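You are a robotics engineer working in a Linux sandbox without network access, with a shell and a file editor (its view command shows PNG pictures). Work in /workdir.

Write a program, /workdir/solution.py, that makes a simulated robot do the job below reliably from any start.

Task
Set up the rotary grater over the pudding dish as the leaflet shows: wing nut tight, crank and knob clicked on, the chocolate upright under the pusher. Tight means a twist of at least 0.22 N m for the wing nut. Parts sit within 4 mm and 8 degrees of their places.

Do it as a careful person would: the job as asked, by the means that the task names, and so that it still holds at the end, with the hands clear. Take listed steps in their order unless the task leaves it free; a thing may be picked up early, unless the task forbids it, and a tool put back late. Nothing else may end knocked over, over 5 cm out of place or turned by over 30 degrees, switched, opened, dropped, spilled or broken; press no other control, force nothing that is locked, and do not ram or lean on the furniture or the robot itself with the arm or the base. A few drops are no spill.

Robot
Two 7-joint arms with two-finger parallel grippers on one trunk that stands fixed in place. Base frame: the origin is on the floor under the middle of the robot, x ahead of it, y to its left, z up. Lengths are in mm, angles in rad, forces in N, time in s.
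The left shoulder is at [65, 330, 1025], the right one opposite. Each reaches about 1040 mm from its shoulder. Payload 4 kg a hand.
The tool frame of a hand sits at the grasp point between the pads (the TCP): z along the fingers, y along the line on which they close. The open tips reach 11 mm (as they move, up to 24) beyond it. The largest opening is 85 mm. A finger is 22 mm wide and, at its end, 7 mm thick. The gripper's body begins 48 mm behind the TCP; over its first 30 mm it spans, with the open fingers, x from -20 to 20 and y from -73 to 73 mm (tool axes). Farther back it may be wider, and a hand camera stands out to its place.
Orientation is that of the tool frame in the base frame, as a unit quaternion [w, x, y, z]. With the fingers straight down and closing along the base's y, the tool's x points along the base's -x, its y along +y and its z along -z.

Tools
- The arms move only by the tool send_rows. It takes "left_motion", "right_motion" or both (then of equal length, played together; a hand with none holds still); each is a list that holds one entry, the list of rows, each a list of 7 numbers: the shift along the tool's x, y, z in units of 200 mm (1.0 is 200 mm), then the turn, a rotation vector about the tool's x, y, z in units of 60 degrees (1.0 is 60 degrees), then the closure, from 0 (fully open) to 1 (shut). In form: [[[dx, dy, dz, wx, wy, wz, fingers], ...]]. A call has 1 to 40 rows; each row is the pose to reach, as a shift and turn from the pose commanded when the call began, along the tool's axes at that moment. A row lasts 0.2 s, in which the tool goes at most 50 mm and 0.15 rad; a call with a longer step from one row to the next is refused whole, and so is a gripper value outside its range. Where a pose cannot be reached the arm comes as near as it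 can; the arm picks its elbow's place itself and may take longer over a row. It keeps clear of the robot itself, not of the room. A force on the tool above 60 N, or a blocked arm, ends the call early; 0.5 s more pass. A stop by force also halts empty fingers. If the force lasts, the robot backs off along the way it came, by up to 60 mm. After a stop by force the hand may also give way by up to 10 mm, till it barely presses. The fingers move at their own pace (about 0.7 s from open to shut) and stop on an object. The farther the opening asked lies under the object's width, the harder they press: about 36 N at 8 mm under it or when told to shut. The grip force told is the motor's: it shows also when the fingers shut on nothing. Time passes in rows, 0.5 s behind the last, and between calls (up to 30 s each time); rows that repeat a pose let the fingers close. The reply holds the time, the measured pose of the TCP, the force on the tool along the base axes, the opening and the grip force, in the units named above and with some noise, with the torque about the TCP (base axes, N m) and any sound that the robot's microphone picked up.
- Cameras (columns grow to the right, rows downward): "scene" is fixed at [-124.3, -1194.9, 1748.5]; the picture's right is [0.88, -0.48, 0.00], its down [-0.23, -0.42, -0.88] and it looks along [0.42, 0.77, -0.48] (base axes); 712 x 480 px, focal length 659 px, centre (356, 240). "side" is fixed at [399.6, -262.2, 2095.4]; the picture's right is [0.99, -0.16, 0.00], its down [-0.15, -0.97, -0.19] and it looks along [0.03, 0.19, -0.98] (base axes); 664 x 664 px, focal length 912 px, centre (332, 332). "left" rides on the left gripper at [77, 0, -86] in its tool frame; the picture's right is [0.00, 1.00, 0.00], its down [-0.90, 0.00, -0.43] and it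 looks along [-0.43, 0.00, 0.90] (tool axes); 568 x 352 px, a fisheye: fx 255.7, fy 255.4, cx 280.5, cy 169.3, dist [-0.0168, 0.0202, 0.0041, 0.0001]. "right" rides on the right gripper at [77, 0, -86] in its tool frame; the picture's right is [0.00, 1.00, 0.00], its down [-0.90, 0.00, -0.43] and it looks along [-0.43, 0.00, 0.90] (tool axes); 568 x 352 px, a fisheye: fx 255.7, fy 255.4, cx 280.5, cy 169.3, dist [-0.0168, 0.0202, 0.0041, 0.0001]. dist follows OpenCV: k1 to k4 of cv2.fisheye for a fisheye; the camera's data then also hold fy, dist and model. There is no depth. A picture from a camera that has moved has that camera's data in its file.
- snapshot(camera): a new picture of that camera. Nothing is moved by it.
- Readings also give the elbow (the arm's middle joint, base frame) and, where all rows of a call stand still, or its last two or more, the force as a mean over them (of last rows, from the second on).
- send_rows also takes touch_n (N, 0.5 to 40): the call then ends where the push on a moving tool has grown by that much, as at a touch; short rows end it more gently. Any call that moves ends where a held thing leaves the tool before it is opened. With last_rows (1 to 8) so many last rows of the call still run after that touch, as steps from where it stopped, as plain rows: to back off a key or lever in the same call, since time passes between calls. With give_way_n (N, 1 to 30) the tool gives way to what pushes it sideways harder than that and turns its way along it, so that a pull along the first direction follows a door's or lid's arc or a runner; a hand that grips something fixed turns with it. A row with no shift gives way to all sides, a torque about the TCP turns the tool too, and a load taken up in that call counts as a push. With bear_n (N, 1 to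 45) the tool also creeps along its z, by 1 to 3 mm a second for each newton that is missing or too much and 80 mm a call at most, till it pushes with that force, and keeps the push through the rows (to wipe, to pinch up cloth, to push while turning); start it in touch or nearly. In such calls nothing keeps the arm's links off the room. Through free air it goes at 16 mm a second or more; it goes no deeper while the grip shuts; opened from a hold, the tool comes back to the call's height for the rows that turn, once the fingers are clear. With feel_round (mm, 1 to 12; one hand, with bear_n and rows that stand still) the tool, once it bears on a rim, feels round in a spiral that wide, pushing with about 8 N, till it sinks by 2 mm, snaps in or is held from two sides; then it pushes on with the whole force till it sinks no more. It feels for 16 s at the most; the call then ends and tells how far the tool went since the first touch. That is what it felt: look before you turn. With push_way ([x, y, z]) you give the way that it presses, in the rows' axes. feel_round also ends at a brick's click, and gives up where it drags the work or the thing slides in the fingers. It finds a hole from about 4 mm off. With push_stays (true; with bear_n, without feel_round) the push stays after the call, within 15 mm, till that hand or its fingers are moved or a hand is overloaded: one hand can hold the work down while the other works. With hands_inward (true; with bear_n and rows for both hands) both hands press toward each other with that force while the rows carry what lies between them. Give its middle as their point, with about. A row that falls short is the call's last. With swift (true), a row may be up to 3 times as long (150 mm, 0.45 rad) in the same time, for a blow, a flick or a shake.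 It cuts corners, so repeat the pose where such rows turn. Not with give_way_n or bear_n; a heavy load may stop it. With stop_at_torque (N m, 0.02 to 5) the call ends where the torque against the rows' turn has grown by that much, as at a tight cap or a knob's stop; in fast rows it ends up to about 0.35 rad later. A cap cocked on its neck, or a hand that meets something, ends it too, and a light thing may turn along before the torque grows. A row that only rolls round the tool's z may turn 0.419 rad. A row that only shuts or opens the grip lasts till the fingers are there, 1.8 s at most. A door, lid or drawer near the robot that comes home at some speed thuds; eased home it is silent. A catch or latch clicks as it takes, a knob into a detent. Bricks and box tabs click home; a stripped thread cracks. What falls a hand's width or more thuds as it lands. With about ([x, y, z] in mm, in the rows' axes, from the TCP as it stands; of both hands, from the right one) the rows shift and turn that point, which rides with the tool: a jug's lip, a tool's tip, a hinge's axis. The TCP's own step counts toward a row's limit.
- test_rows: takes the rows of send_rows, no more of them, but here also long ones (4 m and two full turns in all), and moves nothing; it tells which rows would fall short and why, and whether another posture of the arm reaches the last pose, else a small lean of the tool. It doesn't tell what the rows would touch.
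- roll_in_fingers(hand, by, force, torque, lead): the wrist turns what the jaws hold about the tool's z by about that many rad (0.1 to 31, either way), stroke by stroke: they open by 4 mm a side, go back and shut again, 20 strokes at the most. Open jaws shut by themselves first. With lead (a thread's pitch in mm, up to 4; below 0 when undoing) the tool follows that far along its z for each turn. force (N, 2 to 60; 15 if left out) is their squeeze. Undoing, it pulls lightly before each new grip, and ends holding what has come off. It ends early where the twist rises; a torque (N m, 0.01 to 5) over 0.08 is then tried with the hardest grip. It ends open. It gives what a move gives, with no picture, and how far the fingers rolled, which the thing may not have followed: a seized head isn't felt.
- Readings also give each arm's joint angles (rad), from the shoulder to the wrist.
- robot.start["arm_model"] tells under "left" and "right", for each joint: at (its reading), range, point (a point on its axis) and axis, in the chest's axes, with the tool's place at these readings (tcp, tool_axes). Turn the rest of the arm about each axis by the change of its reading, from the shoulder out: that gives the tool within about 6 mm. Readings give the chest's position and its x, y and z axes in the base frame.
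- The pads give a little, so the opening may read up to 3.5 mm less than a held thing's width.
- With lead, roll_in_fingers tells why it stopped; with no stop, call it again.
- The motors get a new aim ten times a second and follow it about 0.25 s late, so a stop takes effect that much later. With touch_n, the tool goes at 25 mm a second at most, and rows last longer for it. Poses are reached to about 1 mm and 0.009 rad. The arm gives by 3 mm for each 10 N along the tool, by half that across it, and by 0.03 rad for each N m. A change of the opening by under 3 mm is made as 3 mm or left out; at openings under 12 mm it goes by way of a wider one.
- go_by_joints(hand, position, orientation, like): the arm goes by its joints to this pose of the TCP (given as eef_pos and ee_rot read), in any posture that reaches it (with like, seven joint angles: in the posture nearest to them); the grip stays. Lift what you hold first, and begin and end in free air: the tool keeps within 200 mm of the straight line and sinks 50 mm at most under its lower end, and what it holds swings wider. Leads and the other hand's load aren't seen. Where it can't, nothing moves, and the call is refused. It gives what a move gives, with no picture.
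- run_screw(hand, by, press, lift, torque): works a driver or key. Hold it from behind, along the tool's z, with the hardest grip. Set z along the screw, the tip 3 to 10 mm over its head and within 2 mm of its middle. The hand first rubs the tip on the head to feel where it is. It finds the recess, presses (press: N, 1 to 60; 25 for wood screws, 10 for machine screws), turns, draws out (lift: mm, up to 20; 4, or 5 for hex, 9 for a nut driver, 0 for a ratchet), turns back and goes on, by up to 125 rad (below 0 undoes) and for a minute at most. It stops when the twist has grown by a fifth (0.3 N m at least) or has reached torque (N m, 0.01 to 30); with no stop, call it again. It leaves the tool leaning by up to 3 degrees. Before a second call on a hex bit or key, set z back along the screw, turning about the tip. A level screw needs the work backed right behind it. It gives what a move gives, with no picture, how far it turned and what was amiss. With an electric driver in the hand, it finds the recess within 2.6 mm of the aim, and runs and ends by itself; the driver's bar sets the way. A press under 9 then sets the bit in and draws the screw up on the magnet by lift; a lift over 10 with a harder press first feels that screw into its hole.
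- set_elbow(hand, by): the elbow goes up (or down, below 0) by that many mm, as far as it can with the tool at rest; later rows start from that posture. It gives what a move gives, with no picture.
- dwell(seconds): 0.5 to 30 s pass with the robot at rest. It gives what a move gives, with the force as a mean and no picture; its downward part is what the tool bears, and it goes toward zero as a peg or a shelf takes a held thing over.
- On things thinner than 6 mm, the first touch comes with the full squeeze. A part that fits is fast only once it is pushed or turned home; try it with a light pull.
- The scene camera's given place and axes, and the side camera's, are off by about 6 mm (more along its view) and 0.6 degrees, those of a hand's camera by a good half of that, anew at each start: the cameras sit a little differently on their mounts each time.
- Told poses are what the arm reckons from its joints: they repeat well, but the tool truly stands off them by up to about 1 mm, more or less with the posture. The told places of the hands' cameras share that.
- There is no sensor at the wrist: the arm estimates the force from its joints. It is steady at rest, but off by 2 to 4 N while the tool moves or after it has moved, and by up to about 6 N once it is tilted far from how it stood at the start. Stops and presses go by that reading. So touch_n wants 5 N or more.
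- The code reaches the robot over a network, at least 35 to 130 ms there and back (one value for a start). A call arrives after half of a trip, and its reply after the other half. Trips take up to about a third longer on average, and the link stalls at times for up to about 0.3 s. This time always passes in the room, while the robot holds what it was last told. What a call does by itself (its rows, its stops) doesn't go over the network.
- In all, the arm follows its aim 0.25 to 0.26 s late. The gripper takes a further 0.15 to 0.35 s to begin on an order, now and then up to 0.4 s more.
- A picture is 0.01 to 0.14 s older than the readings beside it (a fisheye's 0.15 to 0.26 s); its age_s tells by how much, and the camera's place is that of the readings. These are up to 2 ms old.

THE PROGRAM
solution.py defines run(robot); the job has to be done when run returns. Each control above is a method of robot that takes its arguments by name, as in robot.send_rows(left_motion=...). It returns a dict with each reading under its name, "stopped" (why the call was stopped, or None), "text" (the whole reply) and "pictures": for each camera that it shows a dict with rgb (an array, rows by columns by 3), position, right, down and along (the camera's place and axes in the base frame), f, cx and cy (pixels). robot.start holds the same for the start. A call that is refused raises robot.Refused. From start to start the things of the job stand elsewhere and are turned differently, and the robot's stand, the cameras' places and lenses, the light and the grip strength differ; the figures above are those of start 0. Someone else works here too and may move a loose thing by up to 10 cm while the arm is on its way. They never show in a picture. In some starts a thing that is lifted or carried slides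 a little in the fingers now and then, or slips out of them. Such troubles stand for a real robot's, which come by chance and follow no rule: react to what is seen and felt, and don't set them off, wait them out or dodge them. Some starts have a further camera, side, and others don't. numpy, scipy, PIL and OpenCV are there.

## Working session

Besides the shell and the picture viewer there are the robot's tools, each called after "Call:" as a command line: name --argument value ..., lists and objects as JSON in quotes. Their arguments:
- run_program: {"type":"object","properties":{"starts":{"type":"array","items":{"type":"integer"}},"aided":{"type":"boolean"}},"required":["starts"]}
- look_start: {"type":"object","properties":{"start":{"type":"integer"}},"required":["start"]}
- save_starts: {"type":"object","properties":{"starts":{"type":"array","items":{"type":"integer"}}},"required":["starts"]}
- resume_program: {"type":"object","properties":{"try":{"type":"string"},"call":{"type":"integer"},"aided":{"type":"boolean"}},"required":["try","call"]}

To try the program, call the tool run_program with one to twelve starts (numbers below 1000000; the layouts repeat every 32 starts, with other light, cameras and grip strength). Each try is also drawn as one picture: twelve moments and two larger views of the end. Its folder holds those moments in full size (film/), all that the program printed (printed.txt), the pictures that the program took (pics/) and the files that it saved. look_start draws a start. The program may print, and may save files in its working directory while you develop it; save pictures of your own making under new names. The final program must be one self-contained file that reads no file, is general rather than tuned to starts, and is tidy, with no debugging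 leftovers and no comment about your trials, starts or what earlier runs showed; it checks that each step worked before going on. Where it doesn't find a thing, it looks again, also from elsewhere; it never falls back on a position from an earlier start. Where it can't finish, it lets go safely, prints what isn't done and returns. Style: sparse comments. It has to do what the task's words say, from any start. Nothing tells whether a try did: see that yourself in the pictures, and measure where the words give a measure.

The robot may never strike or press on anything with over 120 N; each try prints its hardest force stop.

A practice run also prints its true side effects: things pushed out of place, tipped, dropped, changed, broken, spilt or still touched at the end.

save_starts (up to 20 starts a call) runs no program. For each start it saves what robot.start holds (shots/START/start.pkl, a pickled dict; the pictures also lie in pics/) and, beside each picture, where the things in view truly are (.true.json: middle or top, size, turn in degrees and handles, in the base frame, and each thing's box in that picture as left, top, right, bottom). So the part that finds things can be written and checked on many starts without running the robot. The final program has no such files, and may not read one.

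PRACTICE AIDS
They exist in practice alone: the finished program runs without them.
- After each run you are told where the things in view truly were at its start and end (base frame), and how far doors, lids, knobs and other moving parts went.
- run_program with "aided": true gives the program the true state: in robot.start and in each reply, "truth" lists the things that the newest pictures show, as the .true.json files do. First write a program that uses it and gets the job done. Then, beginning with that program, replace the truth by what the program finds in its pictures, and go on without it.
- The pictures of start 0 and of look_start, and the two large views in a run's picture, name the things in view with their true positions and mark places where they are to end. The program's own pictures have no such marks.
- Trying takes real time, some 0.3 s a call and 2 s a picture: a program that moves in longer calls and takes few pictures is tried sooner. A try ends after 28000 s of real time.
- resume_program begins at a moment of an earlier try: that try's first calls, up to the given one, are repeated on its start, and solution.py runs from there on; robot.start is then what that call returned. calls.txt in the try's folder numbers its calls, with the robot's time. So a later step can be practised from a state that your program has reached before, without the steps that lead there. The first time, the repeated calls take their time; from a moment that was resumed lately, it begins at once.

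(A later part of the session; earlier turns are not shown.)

```bash
cd /workdir && ls && wc -l src/*.py && cat mk.sh
```

```text
crop.py
dev.py
dev_tail.py
dry.py
dryt.py
e1.py
ed.py
exp_drop.py
exp_fall.py
lay.py
m1.py
m2.py
m3.py
m4.py
m5.py
mk.sh
mkp.sh
mont.py
p1.py
p10.py
p11.py
p12.py
p13.py
p14.py
p15.py
p16.py
p2.py
p3.py
p4.py
p5.py
p6.py
p7.py
p8.py
p9.py
pics
plib.py
py
runs
shots
simw.py
solution.py
src
src_031
src_032
src_035
src_037
src_038
start0
stress.py
tr.sh
v
xlib.py
   149 src/a_geom.py
   111 src/b_view.py
   162 src/c_parts.py
   262 src/d_see.py
    92 src/e_kin.py
   196 src/f_room.py
    96 src/g_arm.py
   266 src/h_plan.py
   142 src/i_cell.py
   230 src/j_watch.py
   109 src/k_handle.py
   101 src/l_next.py
   424 src/m_job.py
  2340 total
#!/bin/sh
# mk.sh [final | RUNDIR CALL]
cd /workdir
if [ "$1" = final ]; then cat src/[a-z]_*.py > solution.py; exit; fi
cat src/[a-z]_*.py dev_tail.py > solution.py
if [ -n "$1" ]; then echo "RESUME = ('$1', $2)" >> solution.py; fi
```

```bash
cd /workdir && cat src/a_geom.py src/b_view.py src/c_parts.py
```

```text
from collections import Counter, defaultdict, namedtuple
from contextlib import suppress
from functools import cache, cached_property
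from itertools import islice, product

import cv2
import numpy as np
from scipy.spatial import ConvexHull, cKDTree
from scipy.spatial.distance import cdist
from scipy.spatial.transform import Rotation

EX, EY, EZ = np.eye(3)


# ---------------------------------------------------------------- poses

def vec(*v):
    return np.array(v, float)


def unit(v):
    return v / (np.linalg.norm(v, axis=-1, keepdims=True) + 1e-12)


def rot(v):
    return cv2.Rodrigues(np.asarray(v, float))[0]


def rotvec(R):
    return Rotation.from_matrix(R[:3, :3]).as_rotvec()


def pose(p=(0, 0, 0), R=None):
    T = np.eye(4)
    T[:3, 3] = p
    if R is not None:
        T[:3, :3] = R
    return T


def shift(x=0, y=0, z=0):
    return pose((x, y, z))


def turn(axis, degrees):
    return pose(R=rot(axis * np.radians(degrees)))


def inv(T):
    return pose(-T[:3, :3].T @ T[:3, 3], T[:3, :3].T)


def apply(T, P):
    return np.asarray(P, float) @ T[:3, :3].T + T[:3, 3]


def moved(T, d):
    return pose(T[:3, 3] + d, T[:3, :3])


def heading(v):
    return np.degrees(np.arctan2(v[1], v[0]))


def angle(a, b):
    return np.degrees(np.arccos(np.clip(unit(a) @ unit(b), -1, 1)))


def wrap(degrees, period=360):
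    return (degrees + period / 2) % period - period / 2


def gap(A, B):
    """Distance (mm) and turn (degrees) between two poses."""
    return np.linalg.norm(A[:3, 3] - B[:3, 3]), np.degrees(np.linalg.norm(rotvec(inv(A) @ B)))


# ---------------------------------------------------------------- meshes

class Mesh:
    """Triangles, and the edges that a picture may show, each with the normals of its two faces."""

    def __init__(self, tris, edges, normals):
        self.tris, self.edges, self.normals = tris, edges, normals

    def __add__(self, other):
        return Mesh(*(np.concatenate([getattr(self, k), getattr(other, k)]) for k in ("tris", "edges", "normals")))

    def at(self, T):
        return Mesh(apply(T, self.tris), apply(T, self.edges), self.normals @ T[:3, :3].T)


def circle(r, n=24):
    a = np.arange(n) * 2 * np.pi / n
    return r * np.c_[np.cos(a), np.sin(a)]


def rect(w, d, r=0):
    corners = np.array([[1, 1], [-1, 1], [-1, -1], [1, -1]]) * vec(w / 2 - r, d / 2 - r)
    if not r:
        return corners
    arcs = circle(r, 20)
    return np.array([c + arcs[(5 * i + k) % 20] for i, c in enumerate(corners) for k in range(6)])


def loft(*levels):
    """Solid through (outline, z) levels that run up its outside and down its inside."""
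    rings = [np.c_[o, np.full(len(o), z)] for o, z in levels]
    V = np.array([0 * rings[0] + rings[0].mean(0), *rings, 0 * rings[-1] + rings[-1].mean(0)])
    a, b = V[:-1], V[1:]
    a2, b2 = np.roll(a, -1, 1), np.roll(b, -1, 1)
    N = unit(np.cross(b2 - a, b - a2))
    tris = np.concatenate([np.stack([a, a2, b2], 2)[1:].reshape(-1, 3, 3),
                           np.stack([a, b2, b], 2)[:-1].reshape(-1, 3, 3)])
    edges = np.concatenate([np.stack([b[:-1], b2[:-1]], 2), np.stack([a, b], 2)[1:-1]]).reshape(-1, 2, 3)
    normals = np.concatenate([np.stack([N[:-1], N[1:]], 2), np.stack([np.roll(N, 1, 1), N], 2)[1:-1]]).reshape(-1, 2, 3)
    real = (normals[:, 0] * normals[:, 1]).sum(1) < 0.9999
    return Mesh(tris, edges[real], normals[real])


def lathe(*profile, n=24):
    return loft(*((circle(r, n), z) for r, z in profile))


def box(w, d, z0, z1, r=0):
    return loft((rect(w, d, r), z0), (rect(w, d, r), z1))


def rim(r, z, n=24):
    """The edge of a hole in a face that looks along z."""
    P = np.c_[circle(r, n), np.full(n, z)]
    Q = np.roll(P, -1, 0)
    inward = -unit((P + Q) * vec(1, 1, 0))
    return Mesh(np.zeros((0, 3, 3)), np.stack([P, Q], 1), np.stack([0 * P + EZ, 0.5 * inward + 0.87 * EZ * 0.9], 1))


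def hidden(P, tris, eye, slack=0.7):
    """Which points lie behind the triangles, seen from the eye."""
    t = tris - eye
    n = np.cross(t[:, 1] - t[:, 0], t[:, 2] - t[:, 0])
    h = (n * t[:, 0]).sum(1)
    t, n, h = t[h < -1e-6], n[h < -1e-6], h[h < -1e-6]
    D = (P - eye).astype(np.float32)
    far = np.linalg.norm(D, axis=1, keepdims=True)
    D = D / far
    inside = np.ones((len(P), len(t)), bool)
    for k in range(3):
        inside &= D @ unit(np.cross(t[:, k], t[:, (k + 1) % 3])).T.astype(np.float32) < 0
    return (inside & ((D * (far - slack)) @ n.T.astype(np.float32) < h)).any(1)


# ---------------------------------------------------------------- pictures

class View:
    """A picture with its camera; `mount` corrects the told camera pose, `screen` is the hand before it."""

    def __init__(self, pic, mount=None, screen=None):
        self.pic, self.screen = pic, screen
        R = np.c_[pic["right"], pic["down"], pic["along"]]
        self.told = pose(pic["position"], Rotation.from_matrix(R).as_matrix())
        self.mount = np.eye(4) if mount is None else mount
        self.rgb = pic["rgb"].astype(np.float32)
        r, g, b = self.rgb.transpose(2, 0, 1)
        light = cv2.GaussianBlur((r + g + b) / 3, (0, 0), 0.6)
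        tint = [cv2.GaussianBlur(c, (0, 0), 0.8) for c in (1.2 * (r - g), 2.0 * (g - b))]
        self.channels = np.dstack([light, *tint]) * (100 / np.percentile(light[light > 8], 75))

    @property
    def T(self):
        return self.told @ self.mount

    def pixels(self, C):
        """Picture coordinates of points in the camera's frame."""
        p = self.pic
        x, y, z = np.moveaxis(C, -1, 0)
        if p.get("model") == "fisheye":
            r = np.hypot(x, y) + 1e-9
            t = np.arctan2(r, z)
            k, t2 = p["dist"], t * t
            scale = t * (1 + t2 * (k[0] + t2 * (k[1] + t2 * (k[2] + t2 * k[3])))) / r
        else:
            scale = 1 / np.maximum(z, 1e-3)
        return np.stack([p["cx"] + p["f"] * x * scale, p["cy"] + p.get("fy", p["f"]) * y * scale], -1)

    def project(self, P):
        return self.pixels(apply(inv(self.T), P))

    def shows(self, uv, margin=4):
        h, w = self.rgb.shape[:2]
        u, v = uv[..., 0], uv[..., 1]
        ok = (u > margin) & (u < w - 1 - margin) & (v > margin) & (v < h - 1 - margin)
        if self.pic.get("model") == "fisheye":
            ok &= np.hypot(u - self.pic["cx"], v - self.pic["cy"]) < 0.47 * w - margin
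        return ok

    @cached_property
    def behind_hand(self):
        mask = np.zeros(self.rgb.shape[:2], np.uint8)
        for corners in self.project(self.screen):
            cv2.fillConvexPoly(mask, corners.round().astype(np.int32), 1)
        return cv2.dilate(mask, np.ones((9, 9), np.uint8))

    def blind(self, points):
        """The pixels that show the hand, or the things that these points cover."""
        mask, uv = np.zeros_like(self.behind_hand), self.project(points)
        u, v = uv[self.shows(uv, 0)].round().astype(int).T
        mask[v, u] = 1
        return self.behind_hand | cv2.erode(cv2.dilate(mask, np.ones((13, 13), np.uint8)), np.ones((9, 9), np.uint8))

    def sees(self, uv, blind=None):
        """Which places of the picture show what lies beyond the hand."""
        return self.shows(uv) & (self.sample(self.behind_hand if blind is None else blind, uv) == 0)

    def sample(self, image, uv):
        uv = uv.astype(np.float32)
        return cv2.remap(image, uv[..., 0], uv[..., 1], cv2.INTER_LINEAR, borderMode=cv2.BORDER_REPLICATE)

    def edge_points(self, mesh, T, screens=(), step=2.5):
        """Visible edge points of the mesh at T: edge index, place along it, picture normal, is it an outline."""
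        M = inv(self.T) @ T
        eye = inv(M)[:3, 3]
        sight = unit(eye - mesh.edges.mean(1))
        facing = (mesh.normals * sight[:, None]).sum(2)
        outline = (facing[:, 0] > 0) != (facing[:, 1] > 0)
        crease = (facing.min(1) > 0) & ((mesh.normals[:, 0] * mesh.normals[:, 1]).sum(1) < 0.8)
        idx = np.flatnonzero(outline | crease)
        ends = self.pixels(apply(M, mesh.edges[idx]))
        total = np.r_[0, np.cumsum(np.minimum(np.linalg.norm(ends[:, 1] - ends[:, 0], axis=1), 600))]
        at = np.arange(step / 2, total[-1], step)
        k = np.searchsorted(total, at) - 1
        idx, s = idx[k], ((at - total[k]) / np.diff(total)[k])[:, None]
        a, b = mesh.edges[idx, 0], mesh.edges[idx, 1]
        P = a + s * (b - a)
        uv = self.pixels(apply(M, P))
        way = unit(self.pixels(apply(M, P + 0.2 * unit(b - a))) - uv)
        normal = np.c_[way[:, 1], -way[:, 0]]
        out = unit(mesh.normals[idx].sum(1))
        normal *= np.sign(((self.pixels(apply(M, P + 0.2 * out)) - uv) * normal).sum(1) + 1e-12)[:, None]
        keep = self.shows(uv)
        if keep.any():
            keep &= ~hidden(P + 0.15 * out, mesh.tris, eye)
        for tris in screens:
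            if keep.any():
                keep &= ~hidden(apply(T, P), tris, self.T[:3, 3])
        return idx[keep], s[keep], normal[keep], outline[idx[keep]]

    def find_edges(self, uv, normal, reach, span):
        """Offset along each normal of the likeliest edge, looking `span` pixels to both sides, and its strength."""
        steps = np.arange(-reach - 1, reach + 1.01, 0.5)
        line = uv[:, None] + steps[None, :, None] * normal[:, None]
        side = (np.c_[-normal[:, 1], normal[:, 0]] * span[:, None])[:, None]
        profile = sum(self.sample(self.channels, line + k * side) for k in np.linspace(-1, 1, 5)) / 5
        slope = np.linalg.norm(profile[:, 2:] - profile[:, :-2], axis=2)
        mid = slope[:, 1:-1]
        peak = (mid >= slope[:, :-2]) & (mid >= slope[:, 2:])
        best = (peak * mid / (mid + 8) * np.exp(-0.5 * (steps[2:-2] / (0.7 * reach)) ** 2)).argmax(1)
        i = np.arange(len(uv))
        a, b, c = slope[i, best], slope[i, best + 1], slope[i, best + 2]
        fine = np.clip(0.5 * (a - c) / np.minimum(a - 2 * b + c, -1e-6), -0.5, 0.5)
        return steps[2:-2][best] + 0.5 * fine, b * peak[i, best]


# ---------------------------------------------------------------- the parts (mm; each goes into its place along its -z)

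COUNTER = 900
PLATE = 18
PIN = 52.2
POST, STUD, RECESS = shift(29.7, 16, PLATE), shift(29.7, -42.2, PLATE), shift(-37.2, 15.3, PLATE)
AXLE = shift(z=89.5) @ turn(EY, 90)
DOWN = turn(EY, 180)


def base_fittings():
    stud = lathe((2.9, -1), (2.9, 22.6), (2, 24.6), n=12)
    return box(22, 22, -1, 35).at(POST) + stud.at(STUD) + rim(24.8, 0, 32).at(RECESS)


def housing_mesh():
    barrel = lathe((25.4, 27), (25.4, -28.1), (28.2, -28.1), (28.2, 33.1), (6.1, 33.1), (6.1, 27), n=32).at(AXLE)
    outer, inner = rect(40.4, 35.2), rect(33.7, 29)
    neck = loft((outer, 108), (outer, 129.7), (inner, 129.7), (inner, 113))
    tab = box(27.3, 60.3, 0, 6.5).at(shift(y=-41.8)) + rim(3.7, 6.5, 12).at(shift(y=-58.2))
    return box(32.4, 32.2, 0, 63.5) + barrel + neck + tab


def nut_mesh():
    outline = np.array([[7.4, 4], [15, 6], [17, 8], [17, 16.7], [15, 18.7], [11, 18.7], [9, 16.7], [7.4, 11.3]])
    wing = loft((outline, -1.7), (outline, 1.7)).at(turn(EX, 90))
    return lathe((3.1, 0), (8, 0), (8, 11.3), (3.1, 11.3), (3.1, 0), n=16) + wing + wing.at(turn(EZ, 180))


def crank_mesh():
    hub = lathe((12.4, 0), (12.4, 17.3), (11, 19.8))
    return hub + box(60, 15.7, 0, 6.9, 6).at(shift(30)) + lathe((4, 6), (4, 30), n=12).at(shift(PIN))


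def hopper_mesh():
    outer, skirt, inner = rect(47.1, 42.1), rect(42.8, 37.8), rect(33.7, 28.5)
    return loft((inner, 10), (skirt, 10), (skirt, 0), (outer, 0), (outer, 40.3), (inner, 40.3), (inner, 10))


MESH = {
    "base": box(180, 124, 1.8, PLATE, 14) + base_fittings(),
    "housing": housing_mesh(),
    "washer": lathe((3.45, 0), (10.8, 0), (10.8, 7.8), (3.45, 7.8), (3.45, 0)),
    "nut": nut_mesh(),
    "dish": lathe((23.2, 0), (24.3, 9.9), (28.55, 21.7), (28.65, 36.6), (26.7, 36.6), (26.7, 30.4), n=32),
    "drum": lathe((4.55, 0), (4.55, 22.8), (20, 22.8), (22.7, 25.6), (22.7, 78.3), (26.2, 78.3), (26.2, 96), (18.7, 96), (18.7, 50), n=32),
    "rest": box(48, 48, 0, 13),
    "crank": crank_mesh(),
    "knob": lathe((4.6, 12), (4.6, 0), (10.5, 0), (10.5, 22.5), (12.25, 29.4), (10.75, 34.7)),
    "hopper": hopper_mesh(),
    "chocolate": box(22.4, 22.4, 0, 30),
    "pusher": box(31.1, 26.2, 0, 36) + lathe((7, 35), (7, 42.6), (12.6, 42.6), (12.7, 53), (9.2, 56)),
}


def surface_points(mesh, spacing=4):
    points = []
    for a, b, c in mesh.tris:
        n = int(max(np.linalg.norm(b - a), np.linalg.norm(c - a)) / spacing * 1.5) + 1
        i, j = np.triu_indices(n + 1)
        points.append(a + np.outer(i, b - a) / n + np.outer(n - j, c - a) / n)
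    points = np.concatenate(points)
    return points[np.unique(np.round(points / spacing), axis=0, return_index=True)[1]]


CLOUD = {name: surface_points(mesh) for name, mesh in MESH.items()}
CENTRE = {name: P.mean(0) * ((1, 1, 1) if name in ("housing", "crank") else EZ) for name, P in CLOUD.items()}
CENTRE["washer"], CENTRE["chocolate"] = 3.9 * EZ, 15 * EZ
RADIUS = {name: np.linalg.norm(P - CENTRE[name], axis=1).max() for name, P in CLOUD.items()}


def spins(n):
    return [turn(EZ, 360 * k / n) for k in range(n)]


SPINS = {name: spins(n) for name, n in dict(housing=1, washer=24, nut=2, dish=24, drum=24, crank=1, knob=24,
                                            hopper=2, chocolate=4, pusher=2).items()}
ALIKE = SPINS | {name: SPINS[name] + [T @ shift(z=height) @ DOWN for T in SPINS[name]]
                 for name, height in (("washer", 7.8), ("chocolate", 30))}


@cache
def rests(name):
    """The poses in which a part can lie on a flat top, with its centre above the origin; the usual one first."""
    faces = ConvexHull(MESH[name].tris.reshape(-1, 3)).equations
    heights = -(faces[:, :3] @ CENTRE[name] + faces[:, 3])
    feet = CENTRE[name] + heights[:, None] * faces[:, :3]
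    stable = (feet @ faces[:, :3].T + faces[:, 3]).max(1) < 0.1
    found = [(EX, 29)] if name == "drum" else [(-EZ, CENTRE[name][2])]
    for down, height in zip(faces[stable, :3], heights[stable]) if name in ALIKE else ():
        if all(angle(down, S[:3, :3] @ d) > 14 or abs(height - h) > 2.5 for d, h in found for S in ALIKE[name]):
            found.append((down, height))
    return [shift(z=h) @ pose(R=Rotation.align_vectors([-EZ], [d])[0].as_matrix()) @ pose(-CENTRE[name]) for d, h in found]


def cloud(at):
    return np.concatenate([np.zeros((1, 3))] + [apply(T, CLOUD[name]) for name, T in at.items()])


def scene(at):
    meshes = [MESH[name].at(T) for name, T in at.items()]
    return sum(meshes[1:], meshes[0])


# ---------------------------------------------------------------- the hand (tool frame)

EYE = shift(76.7, 0, -86) @ turn(EY, -25.5) @ turn(EZ, 90)


def tip_reach(opening):
    return 11 + 0.945 * (np.sqrt(57.1 ** 2 - (opening / 2 - 4.9) ** 2) - 43)


@cache
def hand_boxes(opening):
    """(low corner, high corner) of the boxes that enclose the hand, the fingers first."""
    tip, y = tip_reach(opening), opening / 2
    knuckle, knee = 62 + 0.15 * opening, 62 + 0.3 * opening
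    side = [((-11, y, tip - 38), (11, y + 7.5, tip)),
            ((-16, y, tip - 52), (16, y + 31, tip - 38)),
            ((-20, y / 2, -50), (20, (y + 31 + knuckle) / 2, tip - 52)),
            ((-20, 0, -knee - 8), (20, knuckle, -50))]
    mirrored = [((a[0], -b[1], a[2]), (b[0], -a[1], b[2])) for a, b in side]
    body = [((-20, -40, -100), (20, 40, -48)), ((-39, -25, -310), (39, 25, -100)), ((-25, -39, -310), (25, 39, -100)),
            ((-56, -17, -123), (-30, 17, -81)), ((60, -17, -118), (101, 17, -79)), ((38, -46, -163), (83, 46, -139))]
    return np.array([b for pair in zip(side, mirrored) for b in pair] + body, float)


def hand_screen(opening):
    """Triangles of what the hand hides from its own camera."""
    boxes = hand_boxes(opening)[:9] + np.array([[-1.2], [1.2]])
    return np.concatenate([box(*(b - a)[:2], a[2], b[2]).at(shift(*(a + b)[:2] / 2)).tris for a, b in boxes])


def finger_mesh():
    """The edges of the fully open fingers that the hand's camera shows best."""
    a, b, c, d = vec(11, 49.04, 7.06), vec(11, 44.16, 6.5), vec(11, 41.11, 6.88), vec(-11, 42.82, 10.46)
    e, f, g = vec(-11, 42.75, -29), vec(11, 44.11, -27.09), vec(11, 49.77, -27.17)
    spans = [(a, c, 0.12, 0.88)] * 4 + [(c, d, 0.12, 0.85), (f, g, 0.1, 0.9)] * 2 + [(d, e, 0.1, 0.6), (b, f, 0.05, 0.9), (a, g, 0.03, 0.25)]
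    edges = np.array([[p + s0 * (q - p), p + s1 * (q - p)] for p, q, s0, s1 in spans])
    edges = np.r_[edges, edges * vec(1, -1, 1)]
    return Mesh(np.zeros((0, 3, 3)), edges, np.tile([EX, -EX], (len(edges), 1, 1)))


def hand_clearance(T, opening, points):
    """Distance of the nearest point from the hand at T; the fingers may come 3 mm nearer than the rest."""
    P = apply(inv(T), points)
    P = P[(np.abs(P[:, 0] - 22) < 95) & (np.abs(P[:, 1]) < 100) & (P[:, 2] < 40)].astype(np.float32)
    if not len(P):
        return 15
    boxes = hand_boxes(opening).astype(np.float32)
    out = np.maximum(boxes[:, :1] - P, P - boxes[:, 1:])
    free = np.sqrt((np.maximum(out, 0) ** 2).sum(2).min(1))
    return min(15, np.where(free > 0, free + 3 * (np.arange(len(free)) < 2), -5).min())


@cache
def hand_corners(opening):
    boxes = hand_boxes(opening)
    return np.stack([boxes[:, k, range(3)] for k in np.ndindex(2, 2, 2)], 1)
```

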